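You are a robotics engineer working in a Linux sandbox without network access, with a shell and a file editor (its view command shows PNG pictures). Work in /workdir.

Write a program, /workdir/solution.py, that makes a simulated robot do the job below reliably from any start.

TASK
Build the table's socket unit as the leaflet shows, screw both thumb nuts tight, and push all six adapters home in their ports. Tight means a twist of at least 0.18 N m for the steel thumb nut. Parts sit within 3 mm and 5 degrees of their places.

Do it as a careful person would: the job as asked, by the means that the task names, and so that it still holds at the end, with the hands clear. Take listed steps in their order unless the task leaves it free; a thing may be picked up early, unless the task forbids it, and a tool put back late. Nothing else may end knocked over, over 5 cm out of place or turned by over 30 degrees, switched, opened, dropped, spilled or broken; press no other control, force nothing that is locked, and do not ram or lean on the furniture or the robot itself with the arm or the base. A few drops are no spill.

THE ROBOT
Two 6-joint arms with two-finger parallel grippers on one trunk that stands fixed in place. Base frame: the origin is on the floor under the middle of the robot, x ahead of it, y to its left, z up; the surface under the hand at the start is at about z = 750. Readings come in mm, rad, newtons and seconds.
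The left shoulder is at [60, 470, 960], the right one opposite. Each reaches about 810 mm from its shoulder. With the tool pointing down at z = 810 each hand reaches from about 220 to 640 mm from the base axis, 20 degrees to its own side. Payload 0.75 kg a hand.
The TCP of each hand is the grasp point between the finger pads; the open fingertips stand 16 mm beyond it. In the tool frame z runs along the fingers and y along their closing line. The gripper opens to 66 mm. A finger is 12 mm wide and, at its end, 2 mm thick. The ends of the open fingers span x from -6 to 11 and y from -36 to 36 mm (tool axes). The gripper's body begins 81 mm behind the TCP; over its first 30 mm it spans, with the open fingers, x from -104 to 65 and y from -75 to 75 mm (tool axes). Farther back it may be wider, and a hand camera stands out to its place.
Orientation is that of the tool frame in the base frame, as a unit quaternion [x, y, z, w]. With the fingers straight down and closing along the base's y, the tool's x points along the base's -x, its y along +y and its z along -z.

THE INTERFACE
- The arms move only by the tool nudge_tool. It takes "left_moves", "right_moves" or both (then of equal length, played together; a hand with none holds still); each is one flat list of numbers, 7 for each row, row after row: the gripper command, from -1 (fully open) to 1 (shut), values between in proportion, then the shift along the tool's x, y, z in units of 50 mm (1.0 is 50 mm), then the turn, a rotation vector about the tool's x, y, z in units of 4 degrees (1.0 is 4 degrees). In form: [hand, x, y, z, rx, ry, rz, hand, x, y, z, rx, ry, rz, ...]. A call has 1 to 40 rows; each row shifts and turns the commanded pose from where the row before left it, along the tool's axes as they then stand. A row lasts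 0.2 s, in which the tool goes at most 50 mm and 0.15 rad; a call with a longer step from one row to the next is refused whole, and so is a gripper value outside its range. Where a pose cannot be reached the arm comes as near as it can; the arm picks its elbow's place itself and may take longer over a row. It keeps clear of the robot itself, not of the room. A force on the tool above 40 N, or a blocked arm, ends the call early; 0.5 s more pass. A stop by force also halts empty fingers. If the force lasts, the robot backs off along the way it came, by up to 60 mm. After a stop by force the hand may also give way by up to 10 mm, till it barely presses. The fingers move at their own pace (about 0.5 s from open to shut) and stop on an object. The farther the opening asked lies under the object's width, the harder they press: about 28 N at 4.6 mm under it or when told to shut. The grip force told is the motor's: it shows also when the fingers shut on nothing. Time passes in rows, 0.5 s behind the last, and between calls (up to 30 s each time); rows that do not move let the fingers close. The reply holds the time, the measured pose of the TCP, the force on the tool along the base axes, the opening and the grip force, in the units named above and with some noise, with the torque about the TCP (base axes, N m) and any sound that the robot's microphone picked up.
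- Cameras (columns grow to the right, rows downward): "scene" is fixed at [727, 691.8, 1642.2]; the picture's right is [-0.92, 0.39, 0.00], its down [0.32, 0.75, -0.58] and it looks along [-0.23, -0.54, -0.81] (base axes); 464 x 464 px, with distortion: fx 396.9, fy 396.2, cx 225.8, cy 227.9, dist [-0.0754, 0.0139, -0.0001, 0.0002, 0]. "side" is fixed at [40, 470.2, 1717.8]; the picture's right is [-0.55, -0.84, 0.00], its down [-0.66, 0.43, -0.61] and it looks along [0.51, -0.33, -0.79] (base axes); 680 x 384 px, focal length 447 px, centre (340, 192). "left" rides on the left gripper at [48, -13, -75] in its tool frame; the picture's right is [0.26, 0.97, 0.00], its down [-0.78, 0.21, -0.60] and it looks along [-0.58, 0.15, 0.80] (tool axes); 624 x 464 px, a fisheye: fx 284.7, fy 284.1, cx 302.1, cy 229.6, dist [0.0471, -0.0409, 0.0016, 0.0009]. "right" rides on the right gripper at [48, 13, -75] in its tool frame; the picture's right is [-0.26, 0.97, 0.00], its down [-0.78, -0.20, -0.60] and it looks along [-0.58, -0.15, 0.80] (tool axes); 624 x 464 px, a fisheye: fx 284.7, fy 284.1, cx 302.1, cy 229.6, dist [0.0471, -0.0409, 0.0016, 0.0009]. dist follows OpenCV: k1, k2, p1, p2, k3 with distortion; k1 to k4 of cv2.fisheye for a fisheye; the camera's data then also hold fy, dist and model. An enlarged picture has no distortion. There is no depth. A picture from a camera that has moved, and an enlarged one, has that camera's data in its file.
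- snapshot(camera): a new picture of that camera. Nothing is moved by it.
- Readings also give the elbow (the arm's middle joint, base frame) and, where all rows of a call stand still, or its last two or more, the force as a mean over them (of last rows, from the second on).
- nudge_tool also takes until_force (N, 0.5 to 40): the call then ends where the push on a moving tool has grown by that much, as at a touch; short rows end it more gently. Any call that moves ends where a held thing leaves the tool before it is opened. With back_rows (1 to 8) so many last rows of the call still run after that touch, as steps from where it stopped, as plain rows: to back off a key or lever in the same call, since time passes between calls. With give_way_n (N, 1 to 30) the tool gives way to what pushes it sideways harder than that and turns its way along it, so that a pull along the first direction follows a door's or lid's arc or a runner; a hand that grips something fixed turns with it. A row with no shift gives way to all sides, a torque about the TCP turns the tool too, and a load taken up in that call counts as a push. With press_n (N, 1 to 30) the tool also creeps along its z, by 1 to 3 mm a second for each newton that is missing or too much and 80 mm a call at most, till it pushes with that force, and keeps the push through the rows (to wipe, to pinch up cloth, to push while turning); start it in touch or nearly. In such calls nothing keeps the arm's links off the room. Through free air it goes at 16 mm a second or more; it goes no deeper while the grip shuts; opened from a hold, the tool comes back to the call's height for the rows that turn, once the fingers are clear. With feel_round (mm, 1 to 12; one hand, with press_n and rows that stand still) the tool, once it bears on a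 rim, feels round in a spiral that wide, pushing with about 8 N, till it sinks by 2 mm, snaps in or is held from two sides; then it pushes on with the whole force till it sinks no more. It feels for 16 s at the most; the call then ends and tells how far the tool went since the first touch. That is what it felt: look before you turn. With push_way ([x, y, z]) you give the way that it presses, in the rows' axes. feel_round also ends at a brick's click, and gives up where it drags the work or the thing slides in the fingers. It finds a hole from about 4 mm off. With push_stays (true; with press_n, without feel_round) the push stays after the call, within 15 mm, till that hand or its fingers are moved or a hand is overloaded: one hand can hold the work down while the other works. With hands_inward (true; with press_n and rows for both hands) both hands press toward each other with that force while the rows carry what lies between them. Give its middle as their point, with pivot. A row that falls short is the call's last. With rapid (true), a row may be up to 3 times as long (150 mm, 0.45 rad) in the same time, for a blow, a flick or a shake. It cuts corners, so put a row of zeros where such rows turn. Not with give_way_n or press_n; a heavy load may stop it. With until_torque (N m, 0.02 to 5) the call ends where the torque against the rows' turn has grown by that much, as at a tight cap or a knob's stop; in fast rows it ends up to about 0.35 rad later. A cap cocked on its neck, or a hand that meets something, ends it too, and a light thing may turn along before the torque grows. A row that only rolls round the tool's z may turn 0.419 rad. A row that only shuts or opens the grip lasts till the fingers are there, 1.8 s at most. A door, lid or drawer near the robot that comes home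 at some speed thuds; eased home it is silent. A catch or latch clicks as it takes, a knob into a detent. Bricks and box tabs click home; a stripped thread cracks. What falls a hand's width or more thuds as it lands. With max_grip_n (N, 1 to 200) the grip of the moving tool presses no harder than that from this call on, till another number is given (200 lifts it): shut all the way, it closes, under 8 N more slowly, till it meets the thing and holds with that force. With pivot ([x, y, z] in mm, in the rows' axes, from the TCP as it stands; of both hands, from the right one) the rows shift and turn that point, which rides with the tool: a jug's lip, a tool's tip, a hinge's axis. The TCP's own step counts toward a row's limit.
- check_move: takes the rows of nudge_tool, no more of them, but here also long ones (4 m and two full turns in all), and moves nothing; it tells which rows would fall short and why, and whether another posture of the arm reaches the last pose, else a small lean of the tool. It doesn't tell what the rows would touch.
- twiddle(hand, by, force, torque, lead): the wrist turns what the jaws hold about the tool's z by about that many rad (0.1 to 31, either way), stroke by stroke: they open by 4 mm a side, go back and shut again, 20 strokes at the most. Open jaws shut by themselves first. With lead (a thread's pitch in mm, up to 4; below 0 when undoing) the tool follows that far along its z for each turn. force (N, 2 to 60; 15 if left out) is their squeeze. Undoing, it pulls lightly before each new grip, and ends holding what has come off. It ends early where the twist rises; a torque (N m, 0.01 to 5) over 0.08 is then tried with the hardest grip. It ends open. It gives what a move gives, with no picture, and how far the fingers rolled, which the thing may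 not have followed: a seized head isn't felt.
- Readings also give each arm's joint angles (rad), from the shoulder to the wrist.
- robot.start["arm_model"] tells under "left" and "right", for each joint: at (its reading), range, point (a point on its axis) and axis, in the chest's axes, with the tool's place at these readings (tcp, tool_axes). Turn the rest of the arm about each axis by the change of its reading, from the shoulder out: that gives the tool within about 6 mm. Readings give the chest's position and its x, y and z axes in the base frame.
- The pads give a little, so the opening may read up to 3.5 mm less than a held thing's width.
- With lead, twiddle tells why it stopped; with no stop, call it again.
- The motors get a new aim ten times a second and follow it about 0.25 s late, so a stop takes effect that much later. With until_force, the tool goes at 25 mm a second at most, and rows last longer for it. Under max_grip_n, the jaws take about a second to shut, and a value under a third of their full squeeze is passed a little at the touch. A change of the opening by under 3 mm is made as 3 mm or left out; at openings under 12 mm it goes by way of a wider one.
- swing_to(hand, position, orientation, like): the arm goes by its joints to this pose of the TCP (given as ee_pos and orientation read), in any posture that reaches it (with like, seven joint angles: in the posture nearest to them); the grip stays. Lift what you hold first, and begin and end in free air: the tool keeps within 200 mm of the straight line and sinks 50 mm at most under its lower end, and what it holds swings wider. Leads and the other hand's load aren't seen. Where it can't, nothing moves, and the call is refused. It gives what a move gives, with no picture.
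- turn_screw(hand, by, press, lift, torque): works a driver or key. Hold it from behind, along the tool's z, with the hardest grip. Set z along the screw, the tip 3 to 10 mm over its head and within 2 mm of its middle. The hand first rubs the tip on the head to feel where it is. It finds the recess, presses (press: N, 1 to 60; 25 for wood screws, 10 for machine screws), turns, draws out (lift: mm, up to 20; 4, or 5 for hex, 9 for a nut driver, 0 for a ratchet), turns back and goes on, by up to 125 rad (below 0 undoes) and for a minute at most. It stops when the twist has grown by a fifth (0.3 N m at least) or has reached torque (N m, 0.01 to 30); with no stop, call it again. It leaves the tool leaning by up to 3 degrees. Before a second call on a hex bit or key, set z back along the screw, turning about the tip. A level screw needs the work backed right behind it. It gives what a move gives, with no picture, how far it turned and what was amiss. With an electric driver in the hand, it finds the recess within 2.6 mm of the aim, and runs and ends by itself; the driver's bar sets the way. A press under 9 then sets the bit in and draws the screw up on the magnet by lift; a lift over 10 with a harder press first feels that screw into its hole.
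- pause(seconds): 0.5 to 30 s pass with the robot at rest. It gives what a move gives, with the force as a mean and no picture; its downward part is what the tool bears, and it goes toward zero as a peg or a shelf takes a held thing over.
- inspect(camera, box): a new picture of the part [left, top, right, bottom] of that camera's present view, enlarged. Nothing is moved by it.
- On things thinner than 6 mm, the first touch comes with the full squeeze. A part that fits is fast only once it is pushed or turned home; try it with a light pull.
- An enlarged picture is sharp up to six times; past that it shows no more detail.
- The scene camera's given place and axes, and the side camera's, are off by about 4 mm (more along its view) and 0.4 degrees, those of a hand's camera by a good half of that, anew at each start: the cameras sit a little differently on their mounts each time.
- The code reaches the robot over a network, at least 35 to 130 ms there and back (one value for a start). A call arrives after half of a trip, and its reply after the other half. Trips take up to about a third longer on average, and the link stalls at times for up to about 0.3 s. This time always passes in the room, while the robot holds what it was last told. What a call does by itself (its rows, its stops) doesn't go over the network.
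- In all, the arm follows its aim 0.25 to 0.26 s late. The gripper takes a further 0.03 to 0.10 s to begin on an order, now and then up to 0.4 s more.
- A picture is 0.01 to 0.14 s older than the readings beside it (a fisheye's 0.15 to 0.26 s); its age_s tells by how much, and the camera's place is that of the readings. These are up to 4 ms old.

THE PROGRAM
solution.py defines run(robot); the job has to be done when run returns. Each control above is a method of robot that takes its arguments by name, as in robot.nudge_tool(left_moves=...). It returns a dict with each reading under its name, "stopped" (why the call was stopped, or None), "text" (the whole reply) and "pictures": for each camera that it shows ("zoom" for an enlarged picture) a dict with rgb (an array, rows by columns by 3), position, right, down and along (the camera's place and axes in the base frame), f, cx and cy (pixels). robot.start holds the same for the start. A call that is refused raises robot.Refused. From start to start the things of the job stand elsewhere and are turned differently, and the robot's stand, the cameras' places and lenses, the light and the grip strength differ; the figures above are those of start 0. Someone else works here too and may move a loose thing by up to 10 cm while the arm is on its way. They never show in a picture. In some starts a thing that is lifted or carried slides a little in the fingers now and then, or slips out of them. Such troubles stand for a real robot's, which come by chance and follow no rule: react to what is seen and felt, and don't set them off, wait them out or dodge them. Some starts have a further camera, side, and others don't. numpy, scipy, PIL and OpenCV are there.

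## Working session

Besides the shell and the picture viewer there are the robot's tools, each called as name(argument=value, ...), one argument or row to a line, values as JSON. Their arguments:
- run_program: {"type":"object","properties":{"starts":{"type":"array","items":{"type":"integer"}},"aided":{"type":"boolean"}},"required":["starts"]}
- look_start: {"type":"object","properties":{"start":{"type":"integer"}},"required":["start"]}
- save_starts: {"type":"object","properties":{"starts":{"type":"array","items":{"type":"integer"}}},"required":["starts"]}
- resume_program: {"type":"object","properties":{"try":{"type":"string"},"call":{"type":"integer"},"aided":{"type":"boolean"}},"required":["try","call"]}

Start 0 reads:
time_s: 0.0
left_ee_pos: [262.8, 120.4, 1076.3]
left_orientation: [0.002, 1.0, 0.006, -0.003]
left_wrist_force: [-0.4, -0.1, 0.5]
left_wrist_torque: [0.03, -0.03, -0.02]
left_width: 65.9
left_grasp_force: 0.0
left_joint angles: [1.045, 0.166, 0.0, 1.304, 0.0, 1.686, 1.04]
left_elbow: [114.2, 376.1, 1246.1]
right_ee_pos: [318.8, -151.8, 1037.1]
right_orientation: [-0.002, 1.0, -0.005, -0.004]
right_wrist_force: [0.1, 0.1, 0.8]
right_wrist_torque: [-0.05, 0.02, 0.0]
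right_width: 65.9
right_grasp_force: 0.0
right_joint angles: [0.888, 0.182, 0.0, 1.414, 0.0, 1.56, 0.883]
right_elbow: [131.0, -381.9, 1244.0]
chest position: [0.0, 0.1, 960.0]
chest axes: [[1.0, 0.0, 0.0], [0.0, 1.0, 0.0], [0.0, 0.0, 1.0]]
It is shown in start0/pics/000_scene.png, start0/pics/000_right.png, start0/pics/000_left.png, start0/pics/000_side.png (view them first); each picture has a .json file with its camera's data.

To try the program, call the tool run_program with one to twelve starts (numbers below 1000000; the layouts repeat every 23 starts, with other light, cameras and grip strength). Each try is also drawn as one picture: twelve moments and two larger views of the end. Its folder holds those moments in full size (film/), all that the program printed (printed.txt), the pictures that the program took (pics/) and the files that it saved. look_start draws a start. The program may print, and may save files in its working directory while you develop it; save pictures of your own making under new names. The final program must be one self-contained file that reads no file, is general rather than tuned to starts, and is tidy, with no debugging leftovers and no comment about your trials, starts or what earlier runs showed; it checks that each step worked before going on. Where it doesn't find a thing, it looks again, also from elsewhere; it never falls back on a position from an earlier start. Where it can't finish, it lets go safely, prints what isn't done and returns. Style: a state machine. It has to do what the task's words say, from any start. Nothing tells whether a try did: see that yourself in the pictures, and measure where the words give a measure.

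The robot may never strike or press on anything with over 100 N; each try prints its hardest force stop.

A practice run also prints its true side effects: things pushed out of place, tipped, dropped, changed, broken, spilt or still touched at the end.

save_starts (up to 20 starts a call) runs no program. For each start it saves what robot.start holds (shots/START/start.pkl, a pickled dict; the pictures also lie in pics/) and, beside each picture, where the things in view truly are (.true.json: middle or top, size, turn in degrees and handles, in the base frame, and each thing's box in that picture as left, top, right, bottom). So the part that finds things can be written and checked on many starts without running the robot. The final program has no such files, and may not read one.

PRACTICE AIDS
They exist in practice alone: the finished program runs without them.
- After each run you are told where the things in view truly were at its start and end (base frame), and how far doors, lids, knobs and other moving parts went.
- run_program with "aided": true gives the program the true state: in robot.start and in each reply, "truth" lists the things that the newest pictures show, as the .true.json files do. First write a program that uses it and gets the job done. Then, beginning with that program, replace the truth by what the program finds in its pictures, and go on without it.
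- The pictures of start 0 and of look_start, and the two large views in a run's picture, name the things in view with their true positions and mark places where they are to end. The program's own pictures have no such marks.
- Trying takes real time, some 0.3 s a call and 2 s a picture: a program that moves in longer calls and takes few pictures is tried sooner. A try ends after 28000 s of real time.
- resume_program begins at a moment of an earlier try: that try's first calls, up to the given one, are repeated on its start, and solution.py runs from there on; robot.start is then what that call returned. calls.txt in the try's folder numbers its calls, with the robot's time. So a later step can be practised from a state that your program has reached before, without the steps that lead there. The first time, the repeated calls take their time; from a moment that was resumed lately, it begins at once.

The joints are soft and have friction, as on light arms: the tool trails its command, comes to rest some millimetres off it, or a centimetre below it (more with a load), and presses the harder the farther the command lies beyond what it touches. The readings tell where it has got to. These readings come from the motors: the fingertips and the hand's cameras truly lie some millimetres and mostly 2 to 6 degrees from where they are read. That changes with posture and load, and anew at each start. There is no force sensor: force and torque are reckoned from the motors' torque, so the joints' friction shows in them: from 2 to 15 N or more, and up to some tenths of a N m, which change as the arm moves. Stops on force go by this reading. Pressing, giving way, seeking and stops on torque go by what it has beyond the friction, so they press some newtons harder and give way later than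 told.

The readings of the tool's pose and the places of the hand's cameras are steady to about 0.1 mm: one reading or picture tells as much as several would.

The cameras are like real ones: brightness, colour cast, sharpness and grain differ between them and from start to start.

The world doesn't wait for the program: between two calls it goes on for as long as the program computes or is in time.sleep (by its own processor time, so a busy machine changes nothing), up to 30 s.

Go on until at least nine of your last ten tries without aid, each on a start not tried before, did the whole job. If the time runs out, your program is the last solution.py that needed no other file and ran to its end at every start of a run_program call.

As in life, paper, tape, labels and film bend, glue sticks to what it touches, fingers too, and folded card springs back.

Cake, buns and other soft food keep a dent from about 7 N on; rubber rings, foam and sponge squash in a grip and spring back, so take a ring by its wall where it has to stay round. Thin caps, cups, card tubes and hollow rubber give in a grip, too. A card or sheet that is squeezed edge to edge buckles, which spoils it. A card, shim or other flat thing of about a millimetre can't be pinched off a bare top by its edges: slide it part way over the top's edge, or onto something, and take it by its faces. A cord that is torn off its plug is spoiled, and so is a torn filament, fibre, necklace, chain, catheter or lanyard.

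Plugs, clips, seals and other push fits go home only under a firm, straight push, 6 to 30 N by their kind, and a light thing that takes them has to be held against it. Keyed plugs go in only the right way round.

```bash
cd /workdir; ls -laR . | head -50; cat start0/pics/*.json; nproc; free -g; python3 -c "import cv2, numpy, scipy; print(cv2.__version__, numpy.__version__, scipy.__version__)"; pip list 2>/dev/null
```

```text
.:
total 16
drwxr-xr-x  4 agent agent 4096 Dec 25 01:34 .
drwxr-xr-x 22 root  root  4096 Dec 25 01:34 ..
drwxr-xr-x  2 agent agent 4096 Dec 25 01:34 pics
drwxr-xr-x  3 agent agent 4096 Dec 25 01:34 start0

./pics:
total 8
drwxr-xr-x 2 agent agent 4096 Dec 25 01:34 .
drwxr-xr-x 4 agent agent 4096 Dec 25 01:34 ..

./start0:
total 12
drwxr-xr-x 3 agent agent 4096 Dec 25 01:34 .
drwxr-xr-x 4 agent agent 4096 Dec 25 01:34 ..
drwxr-xr-x 2 agent agent 4096 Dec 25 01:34 pics

./start0/pics:
total 1612
drwxr-xr-x 2 agent agent   4096 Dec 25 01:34 .
drwxr-xr-x 3 agent agent   4096 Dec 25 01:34 ..
-rw-r--r-- 1 agent agent    272 Jan  1  1970 000_left.json
-rw-r--r-- 1 agent agent 431317 Jan  1  1970 000_left.png
-rw-r--r-- 1 agent agent    272 Jan  1  1970 000_right.json
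-rw-r--r-- 1 agent agent 388076 Jan  1  1970 000_right.png
-rw-r--r-- 1 agent agent    275 Jan  1  1970 000_scene.json
-rw-r--r-- 1 agent agent 367647 Jan  1  1970 000_scene.png
-rw-r--r-- 1 agent agent    196 Jan  1  1970 000_side.json
-rw-r--r-- 1 agent agent 430528 Jan  1  1970 000_side.png
{"position": [215.5, 107.0, 1151.5], "right": [-0.2509, 0.9679, 0.0145], "down": [0.7803, 0.1933, 0.5947], "along": [0.5729, 0.1605, -0.8037], "f": 284.7, "cx": 302.1, "cy": 229.6, "fy": 284.1, "dist": [0.0471, -0.0409, 0.0016, 0.0009], "model": "fisheye", "age_s": 0.192}{"position": [272.3, -138.7, 1112.2], "right": [0.2533, 0.9673, -0.0113], "down": [0.7806, -0.1975, 0.593], "along": [0.5714, -0.159, -0.8051], "f": 284.7, "cx": 302.1, "cy": 229.6, "fy": 284.1, "dist": [0.0471, -0.0409, 0.0016, 0.0009], "model": "fisheye", "age_s": 0.21}{"position": [727.0, 691.8, 1642.2], "right": [-0.9187, 0.3948, 0.0], "down": [0.3209, 0.7466, -0.5828], "along": [-0.2301, -0.5354, -0.8126], "f": 396.9, "cx": 225.8, "cy": 227.9, "fy": 396.2, "dist": [-0.0754, 0.0139, -0.0001, 0.0002, 0], "model": "radial", "age_s": 0.025}{"position": [40.0, 470.2, 1717.8], "right": [-0.5464, -0.8375, 0.0], "down": [-0.6635, 0.4328, -0.6102], "along": [0.5111, -0.3334, -0.7922], "f": 447.3, "cx": 340.0, "cy": 192.0, "age_s": 0.035}2
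               total        used        free      shared  buff/cache   available
Mem:               3           0           3           0           0           3
Swap:              0           0           0
4.12.0 2.3.5 1.16.1
```

View /workdir/start0/pics/000_scene.png

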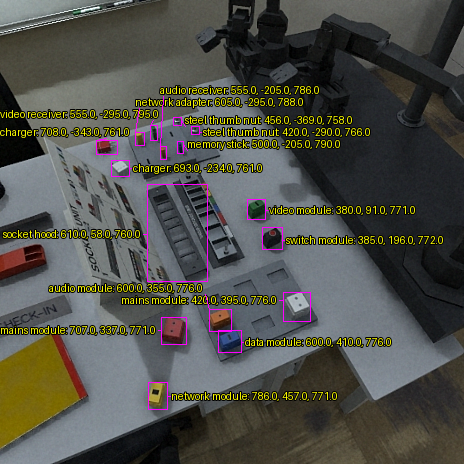

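View /workdir/start0/pics/000_right.png

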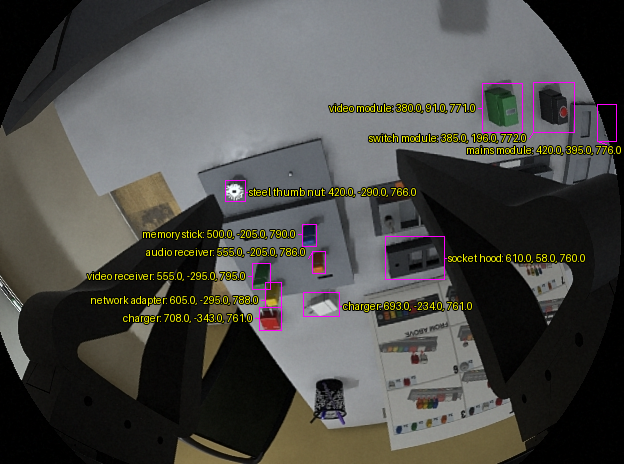

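View /workdir/start0/pics/000_left.png

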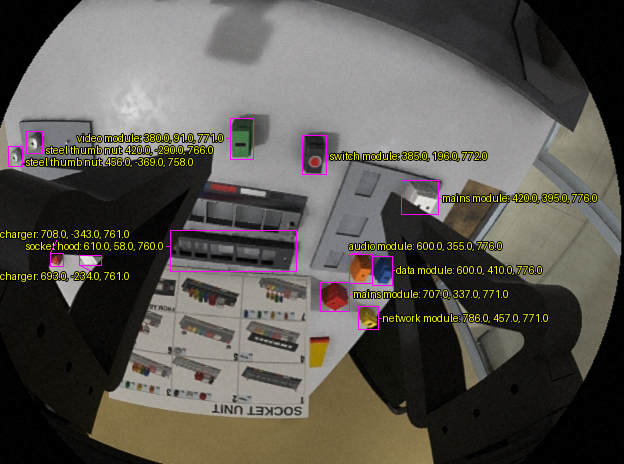

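View /workdir/start0/pics/000_side.png

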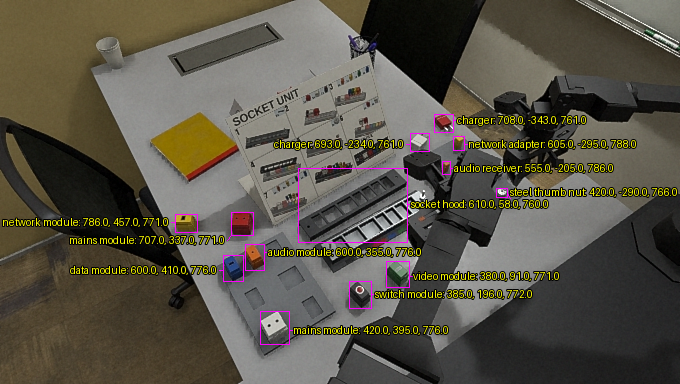

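save_starts(
  starts=[0,1,2,3,4,5,6,7,8,9,10,11],
)

```text
shots/0: start.pkl, pics/000_scene.true.json, pics/000_right.true.json, pics/000_left.true.json, pics/000_side.true.json
shots/1: start.pkl, pics/000_scene.true.json, pics/000_right.true.json, pics/000_left.true.json, pics/000_side.true.json
shots/2: start.pkl, pics/000_scene.true.json, pics/000_right.true.json, pics/000_left.true.json, pics/000_side.true.json
shots/3: start.pkl, pics/000_scene.true.json, pics/000_right.true.json, pics/000_left.true.json, pics/000_side.true.json
shots/4: start.pkl, pics/000_scene.true.json, pics/000_right.true.json, pics/000_left.true.json, pics/000_side.true.json
shots/5: start.pkl, pics/000_scene.true.json, pics/000_right.true.json, pics/000_left.true.json, pics/000_side.true.json
shots/6: start.pkl, pics/000_scene.true.json, pics/000_right.true.json, pics/000_left.true.json, pics/000_side.true.json
shots/7: start.pkl, pics/000_scene.true.json, pics/000_right.true.json, pics/000_left.true.json, pics/000_side.true.json
shots/8: start.pkl, pics/000_scene.true.json, pics/000_right.true.json, pics/000_left.true.json, pics/000_side.true.json
shots/9: start.pkl, pics/000_scene.true.json, pics/000_right.true.json, pics/000_left.true.json, pics/000_side.true.json
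shots/10: start.pkl, pics/000_scene.true.json, pics/000_right.true.json, pics/000_left.true.json, pics/000_side.true.json
shots/11: start.pkl, pics/000_scene.true.json, pics/000_right.true.json, pics/000_left.true.json, pics/000_side.true.json
```

```bash
cd /workdir; ls -R shots/0; cat shots/0/pics/000_scene.true.json; echo; cat shots/0/pics/000_left.true.json; echo; python3 -c "
import pickle, numpy as np
s=pickle.load(open('shots/0/start.pkl','rb'))
for k,v in s.items():
    if k=='pictures':
        for c,p in v.items(): print(c,{a:(b.shape if a=='rgb' else b) for a,b in p.items()})
    else: print(k,':',v)
"
```

```text
shots/0:
pics
start.pkl

shots/0/pics:
000_left.json
000_left.png
000_left.true.json
000_right.json
000_right.png
000_right.true.json
000_scene.json
000_scene.png
000_scene.true.json
000_side.json
000_side.png
000_side.true.json
{"time_s": 0.0, "things": [{"name": "switch module", "centre": [385.0, 196.0, 772.0], "size": [27.0, 45.0, 45.0], "yaw": -82.0, "tilt": 0, "foot_top_z": [750.0, 795.0], "box": [262, 227, 282, 249]}, {"name": "mains module", "centre": [420.0, 395.0, 776.0], "size": [45.0, 45.0, 42.0], "yaw": -90.0, "tilt": 0, "foot_top_z": [755.0, 797.0], "box": [283, 292, 310, 321]}, {"name": "mains module", "centre": [707.0, 337.0, 771.0], "size": [45.0, 45.0, 42.0], "yaw": 57.0, "tilt": 0, "foot_top_z": [750.0, 792.0], "box": [161, 317, 186, 344]}, {"name": "data module", "centre": [600.0, 410.0, 776.0], "size": [27.0, 45.0, 42.0], "yaw": -90.0, "tilt": 0, "foot_top_z": [755.0, 797.0], "box": [218, 330, 241, 352]}, {"name": "video module", "centre": [380.0, 91.0, 771.0], "size": [27.0, 45.0, 42.0], "yaw": -82.0, "tilt": 0, "foot_top_z": [750.0, 792.0], "box": [247, 199, 265, 219]}, {"name": "network module", "centre": [786.0, 457.0, 771.0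], "size": [27.0, 45.0, 42.0], "yaw": 148.0, "tilt": 0, "foot_top_z": [750.0, 792.0], "box": [148, 382, 167, 409]}, {"name": "audio module", "centre": [600.0, 355.0, 776.0], "size": [27.0, 45.0, 42.0], "yaw": -90.0, "tilt": 0, "foot_top_z": [755.0, 797.0], "box": [209, 309, 231, 331]}, {"name": "socket hood", "centre": [610.0, 58.0, 760.0], "size": [313.0, 59.0, 21.0], "yaw": -88.0, "tilt": 0, "foot_top_z": [750.0, 771.0], "box": [147, 184, 207, 281]}, {"name": "charger", "centre": [693.0, -234.0, 761.0], "size": [36.0, 22.0, 61.0], "yaw": -162.0, "tilt": 90, "foot_top_z": [750.0, 772.0], "box": [111, 160, 129, 176]}, {"name": "charger", "centre": [708.0, -343.0, 761.0], "size": [36.0, 22.0, 61.0], "yaw": 84.0, "tilt": 90, "foot_top_z": [750.0, 772.0], "box": [96, 140, 117, 154]}, {"name": "memory stick", "centre": [500.0, -205.0, 790.0], "size": [18.0, 9.0, 49.0], "yaw": -90.0, "tilt": 0, "foot_top_z": [766.0, 815.0], "box": [177, 141, 183, 153]}, {"name": "video receiver", "centre": [555.0, -295.0, 795.0], "size": [21.0, 11.0, 59.0], "yaw": -90.0, "tilt": 0, "foot_top_z": [766.0, 825.0], "box": [150, 125, 157, 140]}, {"name": "network adapter", "centre": [605.0, -295.0, 788.0], "size": [19.0, 17.0, 53.0], "yaw": -90.0, "tilt": 0, "foot_top_z": [762.0, 815.0], "box": [135, 132, 144, 145]}, {"name": "audio receiver", "centre": [555.0, -205.0, 786.0], "size": [16.0, 12.0, 50.0], "yaw": -90.0, "tilt": 0, "foot_top_z": [761.0, 811.0], "box": [160, 146, 166, 159]}, {"name": "steel thumb nut", "centre": [456.0, -369.0, 758.0], "size": [26.0, 26.0, 16.0], "yaw": 175.0, "tilt": 0, "foot_top_z": [750.0, 766.0], "box": [173, 117, 181, 125]}, {"name": "steel thumb nut", "centre": [420.0, -290.0, 766.0], "size": [26.0, 26.0, 16.0], "yaw": -90.0, "tilt": 0, "foot_top_z": [758.0, 774.0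], "box": [191, 126, 199, 134]}]}
{"time_s": 0.0, "things": [{"name": "switch module", "centre": [385.0, 196.0, 772.0], "size": [27.0, 45.0, 45.0], "yaw": -82.0, "tilt": 0, "foot_top_z": [750.0, 795.0], "box": [302, 135, 326, 174]}, {"name": "mains module", "centre": [420.0, 395.0, 776.0], "size": [45.0, 45.0, 42.0], "yaw": -90.0, "tilt": 0, "foot_top_z": [755.0, 797.0], "box": [401, 180, 438, 214]}, {"name": "mains module", "centre": [707.0, 337.0, 771.0], "size": [45.0, 45.0, 42.0], "yaw": 57.0, "tilt": 0, "foot_top_z": [750.0, 792.0], "box": [320, 282, 349, 311]}, {"name": "data module", "centre": [600.0, 410.0, 776.0], "size": [27.0, 45.0, 42.0], "yaw": -90.0, "tilt": 0, "foot_top_z": [755.0, 797.0], "box": [372, 256, 392, 285]}, {"name": "video module", "centre": [380.0, 91.0, 771.0], "size": [27.0, 45.0, 42.0], "yaw": -82.0, "tilt": 0, "foot_top_z": [750.0, 792.0], "box": [230, 118, 253, 159]}, {"name": "network module", "centre": [786.0, 457.0, 771.0], "size": [27.0, 45.0, 42.0], "yaw": 148.0, "tilt": 0, "foot_top_z": [750.0, 792.0], "box": [358, 306, 378, 329]}, {"name": "audio module", "centre": [600.0, 355.0, 776.0], "size": [27.0, 45.0, 42.0], "yaw": -90.0, "tilt": 0, "foot_top_z": [755.0, 797.0], "box": [349, 254, 372, 283]}, {"name": "socket hood", "centre": [610.0, 58.0, 760.0], "size": [313.0, 59.0, 21.0], "yaw": -88.0, "tilt": 0, "foot_top_z": [750.0, 771.0], "box": [170, 230, 296, 271]}, {"name": "charger", "centre": [693.0, -234.0, 761.0], "size": [36.0, 22.0, 61.0], "yaw": -162.0, "tilt": 90, "foot_top_z": [750.0, 772.0], "box": [79, 255, 101, 265]}, {"name": "charger", "centre": [708.0, -343.0, 761.0], "size": [36.0, 22.0, 61.0], "yaw": 84.0, "tilt": 90, "foot_top_z": [750.0, 772.0], "box": [50, 253, 63, 266]}, {"name": "memory stick", "centre": [500.0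, -205.0, 790.0], "size": [18.0, 9.0, 49.0], "yaw": -90.0, "tilt": 0, "foot_top_z": [766.0, 815.0]}, {"name": "video receiver", "centre": [555.0, -295.0, 795.0], "size": [21.0, 11.0, 59.0], "yaw": -90.0, "tilt": 0, "foot_top_z": [766.0, 825.0]}, {"name": "network adapter", "centre": [605.0, -295.0, 788.0], "size": [19.0, 17.0, 53.0], "yaw": -90.0, "tilt": 0, "foot_top_z": [762.0, 815.0]}, {"name": "audio receiver", "centre": [555.0, -205.0, 786.0], "size": [16.0, 12.0, 50.0], "yaw": -90.0, "tilt": 0, "foot_top_z": [761.0, 811.0]}, {"name": "steel thumb nut", "centre": [456.0, -369.0, 758.0], "size": [26.0, 26.0, 16.0], "yaw": 175.0, "tilt": 0, "foot_top_z": [750.0, 766.0], "box": [8, 146, 22, 166]}, {"name": "steel thumb nut", "centre": [420.0, -290.0, 766.0], "size": [26.0, 26.0, 16.0], "yaw": -90.0, "tilt": 0, "foot_top_z": [758.0, 774.0], "box": [26, 131, 42, 153]}]}
stopped : None
text : time_s: 0.0
left_ee_pos: [262.8, 120.4, 1076.3]
left_orientation: [0.002, 1.0, 0.006, -0.003]
left_wrist_force: [-0.4, -0.1, 0.5]
left_wrist_torque: [0.03, -0.03, -0.02]
left_width: 65.9
left_grasp_force: 0.0
left_joint angles: [1.045, 0.166, 0.0, 1.304, 0.0, 1.686, 1.04]
left_elbow: [114.2, 376.1, 1246.1]
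right_ee_pos: [318.8, -151.8, 1037.1]
right_orientation: [-0.002, 1.0, -0.005, -0.004]
right_wrist_force: [0.1, 0.1, 0.8]
right_wrist_torque: [-0.05, 0.02, 0.0]
right_width: 65.9
right_grasp_force: 0.0
right_joint angles: [0.888, 0.182, 0.0, 1.414, 0.0, 1.56, 0.883]
right_elbow: [131.0, -381.9, 1244.0]
chest position: [0.0, 0.1, 960.0]
chest axes: [[1.0, 0.0, 0.0], [0.0, 1.0, 0.0], [0.0, 0.0, 1.0]]
time_s : 0.0
left_ee_pos : [262.8, 120.4, 1076.3]
left_orientation : [0.002, 1.0, 0.006, -0.003]
left_wrist_force : [-0.4, -0.1, 0.5]
left_wrist_torque : [0.03, -0.03, -0.02]
left_width : 65.9
left_grasp_force : 0.0
left_joint angles : [1.045, 0.166, 0.0, 1.304, 0.0, 1.686, 1.04]
left_elbow : [114.2, 376.1, 1246.1]
right_ee_pos : [318.8, -151.8, 1037.1]
right_orientation : [-0.002, 1.0, -0.005, -0.004]
right_wrist_force : [0.1, 0.1, 0.8]
right_wrist_torque : [-0.05, 0.02, 0.0]
right_width : 65.9
right_grasp_force : 0.0
right_joint angles : [0.888, 0.182, 0.0, 1.414, 0.0, 1.56, 0.883]
right_elbow : [131.0, -381.9, 1244.0]
chest position : [0.0, 0.1, 960.0]
chest axes : [[1.0, 0.0, 0.0], [0.0, 1.0, 0.0], [0.0, 0.0, 1.0]]
scene {'position': array([ 727. ,  691.8, 1642.2]), 'right': array([-0.9187,  0.3948,  0.    ]), 'down': array([ 0.3209,  0.7466, -0.5828]), 'along': array([-0.2301, -0.5354, -0.8126]), 'f': 396.9, 'cx': 225.8, 'cy': 227.9, 'fy': 396.2, 'dist': array([-0.0754,  0.0139, -0.0001,  0.0002,  0.    ]), 'model': 'radial', 'age_s': 0.025, 'rgb': (464, 464, 3)}
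right {'position': array([ 272.3, -138.7, 1112.2]), 'right': array([ 0.2533,  0.9673, -0.0113]), 'down': array([ 0.7806, -0.1975,  0.593 ]), 'along': array([ 0.5714, -0.159 , -0.8051]), 'f': 284.7, 'cx': 302.1, 'cy': 229.6, 'fy': 284.1, 'dist': array([ 0.0471, -0.0409,  0.0016,  0.0009]), 'model': 'fisheye', 'age_s': 0.21, 'rgb': (464, 624, 3)}
left {'position': array([ 215.5,  107. , 1151.5]), 'right': array([-0.2509,  0.9679,  0.0145]), 'down': array([0.7803, 0.1933, 0.5947]), 'along': array([ 0.5729,  0.1605, -0.8037]), 'f': 284.7, 'cx': 302.1, 'cy': 229.6, 'fy': 284.1, 'dist': array([ 0.0471, -0.0409,  0.0016,  0.0009]), 'model': 'fisheye', 'age_s': 0.192, 'rgb': (464, 624, 3)}
side {'position': array([  40. ,  470.2, 1717.8]), 'right': array([-0.5464, -0.8375,  0.    ]), 'down': array([-0.6635,  0.4328, -0.6102]), 'along': array([ 0.5111, -0.3334, -0.7922]), 'f': 447.3, 'cx': 340.0, 'cy': 192.0, 'age_s': 0.035, 'rgb': (384, 680, 3)}
arm_model : {'left': {'at': [1.04458, 0.1665, 0.0, 1.30428, 0.00052, 1.68529, 1.03987], 'range': [[-3.05433, 3.05433], [-1.81514, 1.22173], [0.0, 0.0], [0.03491, 3.10669], [-3.05433, 3.05433], [-1.8326, 2.19911], [-3.05433, 3.05433]], 'point': [[60.0, 470.0, -48.0], [60.0, 470.0, 0.0], [60.0, 470.0, 0.0], [114.5, 376.2, 286.0], [214.4, 204.2, 306.0], [264.4, 118.1, 316.0], [263.6, 119.4, 211.2]], 'axis': [[0.0, 0.0, -1.0], [0.8647, 0.5022, 0.0], [0.0, 0.0, 0.0], [0.8647, 0.5022, 0.0], [-0.4997, 0.8604, -0.1], [0.8648, 0.5022, -0.0006], [0.0077, -0.0121, 0.9999]], 'slides': [False, False, False, False, False, False, False], 'tcp': [262.9, 120.5, 116.3], 'tool_axes': [[-1.0, 0.004, 0.0069], [0.0041, 0.9999, 0.012], [-0.0069, 0.0121, -0.9999]]}, 'right': {'at': [0.88802, 0.18221, 0.0, 1.41354, 0.00017, 1.55998, 0.88314], 'range': [[-3.05433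, 3.05433], [-1.81514, 1.22173], [0.0, 0.0], [0.03491, 3.10669], [-3.05433, 3.05433], [-1.8326, 2.19911], [-3.05433, 3.05433]], 'point': [[60.0, -470.0, -48.1], [60.0, -470.0, 0.0], [60.0, -470.0, 0.0], [131.3, -382.4, 284.2], [257.4, -227.3, 279.2], [320.5, -149.7, 276.7], [319.6, -150.9, 172.0]], 'axis': [[0.0, 0.0, 1.0], [-0.7758, 0.631, 0.0], [0.0, 0.0, 0.0], [-0.7758, 0.631, 0.0], [0.6308, 0.7756, -0.025], [-0.7758, 0.631, 0.0002], [-0.0091, -0.0109, -0.9999]], 'slides': [False, False, False, False, False, False, False], 'tcp': [318.8, -151.9, 77.0], 'tool_axes': [[-1.0, -0.004, 0.0084], [-0.0041, 0.9999, -0.0109], [-0.0083, -0.0109, -0.9999]]}}
```

look_start(
  start=1,
)

```text
time_s: 0.0
left_ee_pos: [343.1, 80.0, 998.0]
left_orientation: [0.003, 1.0, 0.006, -0.005]
left_wrist_force: [-0.6, 0.5, 0.1]
left_wrist_torque: [0.04, 0.03, 0.01]
left_width: 66.0
left_grasp_force: 0.1
left_joint angles: [0.942, 0.454, 0.0, 1.134, 0.0, 1.569, 0.937]
left_elbow: [169.2, 320.1, 1203.0]
right_ee_pos: [354.2, -220.7, 1010.8]
right_orientation: [-0.001, 1.0, -0.004, -0.006]
right_wrist_force: [-0.5, 0.1, 0.1]
right_wrist_torque: [0.01, -0.02, 0.03]
right_width: 66.0
right_grasp_force: 0.0
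right_joint angles: [0.703, 0.108, 0.0, 1.6, 0.002, 1.449, 0.7]
right_elbow: [130.2, -411.0, 1252.0]
chest position: [-0.0, 0.0, 960.0]
chest axes: [[1.0, -0.0002, 0.0], [0.0002, 1.0, 0.0], [0.0, 0.0, 1.0]]
pictures: runs/002_start1/pics/000_scene.png, runs/002_start1/pics/000_right.png, runs/002_start1/pics/000_left.png, runs/002_start1/pics/000_side.png
```

```bash
cd /workdir; cat > montage.py <<'E'
import sys, cv2, numpy as np
def montage(files,out,cols=3,scale=1.0):
    ims=[cv2.imread(f) if isinstance(f,str) else f for f in files]
    ims=[cv2.resize(i,None,fx=scale,fy=scale,interpolation=cv2.INTER_CUBIC if scale>1 else cv2.INTER_AREA) for i in ims]
    h=max(i.shape[0] for i in ims); w=max(i.shape[1] for i in ims)
    rows=(len(ims)+cols-1)//cols
    M=np.zeros((rows*h,cols*w,3),np.uint8)
    for k,i in enumerate(ims):
        r,c=divmod(k,cols); M[r*h:r*h+i.shape[0],c*w:c*w+i.shape[1]]=i
    cv2.imwrite(out,M)
if __name__=='__main__':
    montage(sys.argv[4:],sys.argv[1],int(sys.argv[2]),float(sys.argv[3]))
E
mkdir -p v; python3 montage.py v/m.png 3 1.2 shots/{0,1,2,3,4,5}/pics/000_scene.png;  python3 montage.py v/m2.png 2 1.2 shots/{0,1,2,3,4,5}/pics/000_side.png; python3 montage.py v/m3.png 1 2.5 shots/0/pics/000_left.png
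```

```text
(no output)
```

View /workdir/v/m.png

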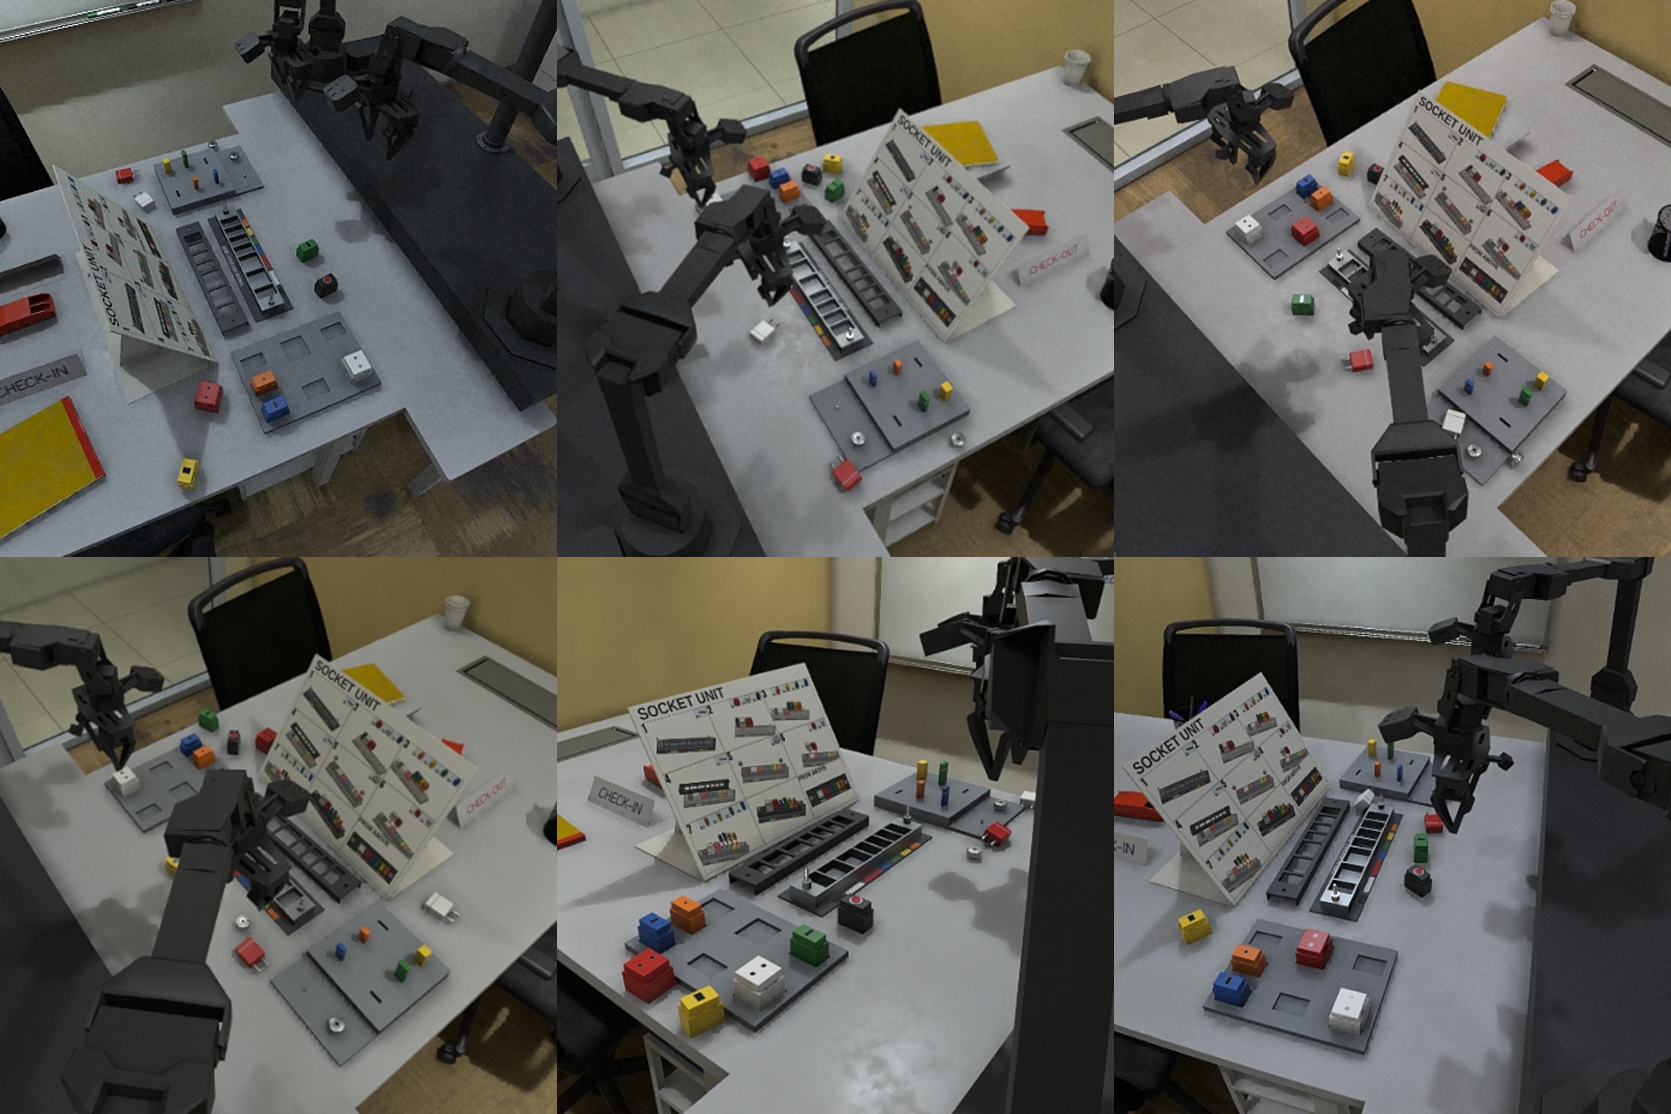

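View /workdir/v/m2.png

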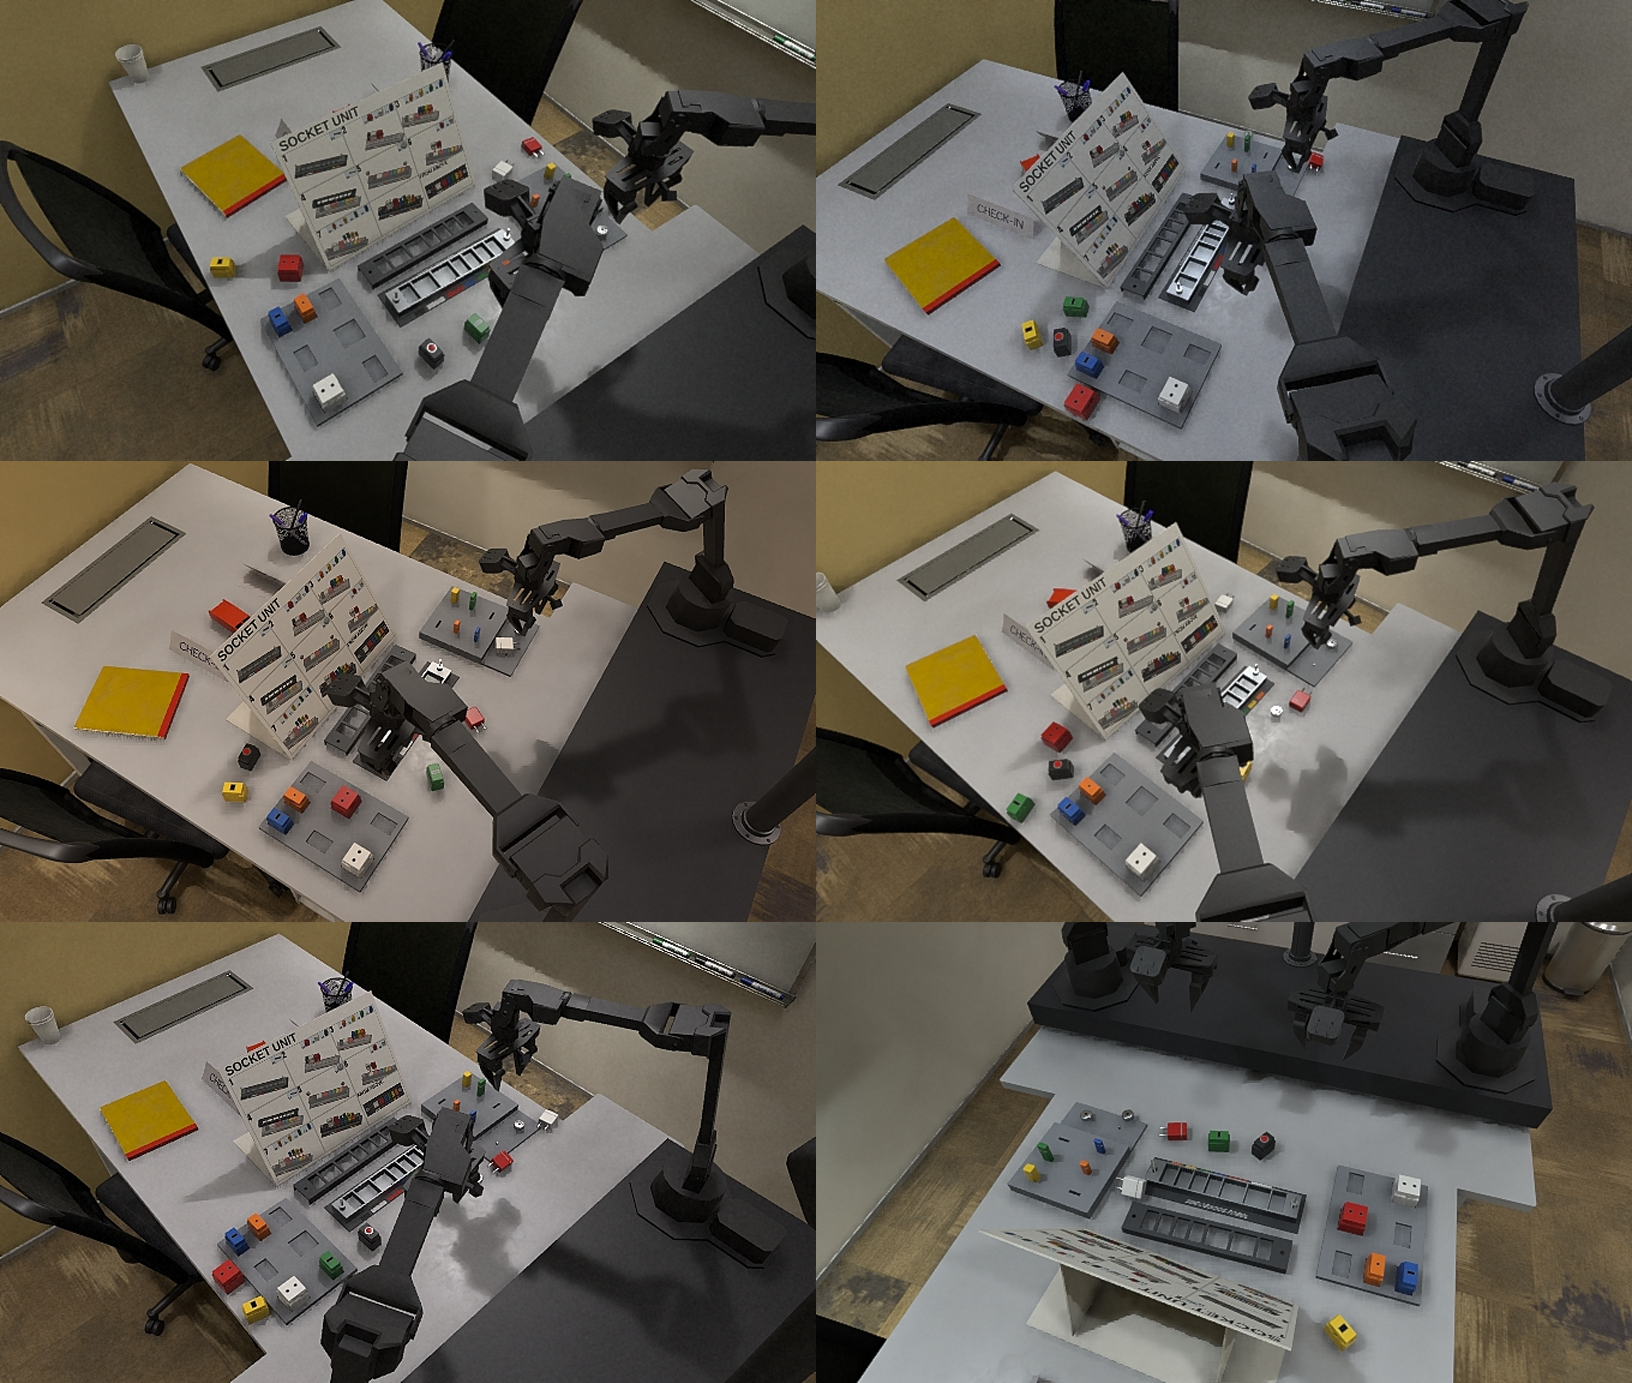

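View /workdir/v/m3.png

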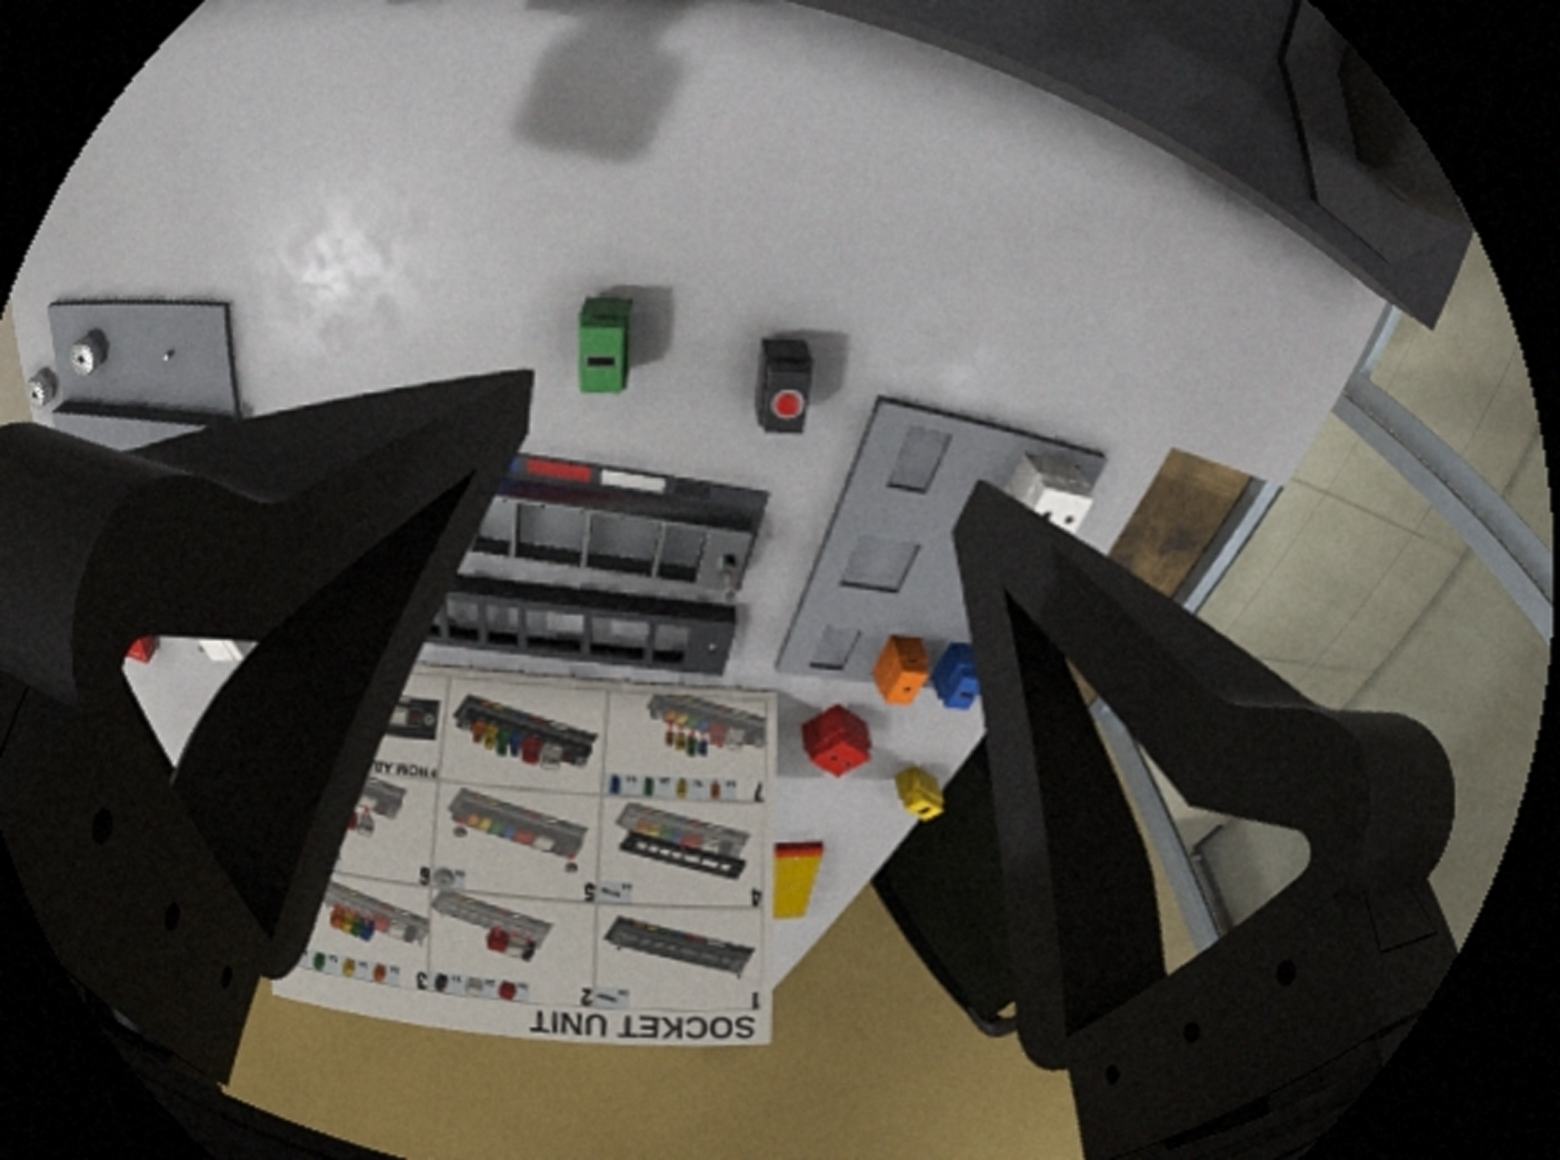

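save_starts(
  starts=[12,13,14,15,16,17,18,19,20,21,22,23,24],
)

```text
shots/12: start.pkl, pics/000_scene.true.json, pics/000_right.true.json, pics/000_left.true.json, pics/000_side.true.json
shots/13: start.pkl, pics/000_scene.true.json, pics/000_right.true.json, pics/000_left.true.json, pics/000_side.true.json
shots/14: start.pkl, pics/000_scene.true.json, pics/000_right.true.json, pics/000_left.true.json, pics/000_side.true.json
shots/15: start.pkl, pics/000_scene.true.json, pics/000_right.true.json, pics/000_left.true.json, pics/000_side.true.json
shots/16: start.pkl, pics/000_scene.true.json, pics/000_right.true.json, pics/000_left.true.json, pics/000_side.true.json
shots/17: start.pkl, pics/000_scene.true.json, pics/000_right.true.json, pics/000_left.true.json, pics/000_side.true.json
shots/18: start.pkl, pics/000_scene.true.json, pics/000_right.true.json, pics/000_left.true.json, pics/000_side.true.json
shots/19: start.pkl, pics/000_scene.true.json, pics/000_right.true.json, pics/000_left.true.json, pics/000_side.true.json
shots/20: start.pkl, pics/000_scene.true.json, pics/000_right.true.json, pics/000_left.true.json, pics/000_side.true.json
shots/21: start.pkl, pics/000_scene.true.json, pics/000_right.true.json, pics/000_left.true.json, pics/000_side.true.json
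shots/22: start.pkl, pics/000_scene.true.json, pics/000_right.true.json, pics/000_left.true.json, pics/000_side.true.json
shots/23: start.pkl, pics/000_scene.true.json, pics/000_right.true.json, pics/000_left.true.json, pics/000_side.true.json
shots/24: start.pkl, pics/000_scene.true.json, pics/000_right.true.json, pics/000_left.true.json, pics/000_side.true.json
```

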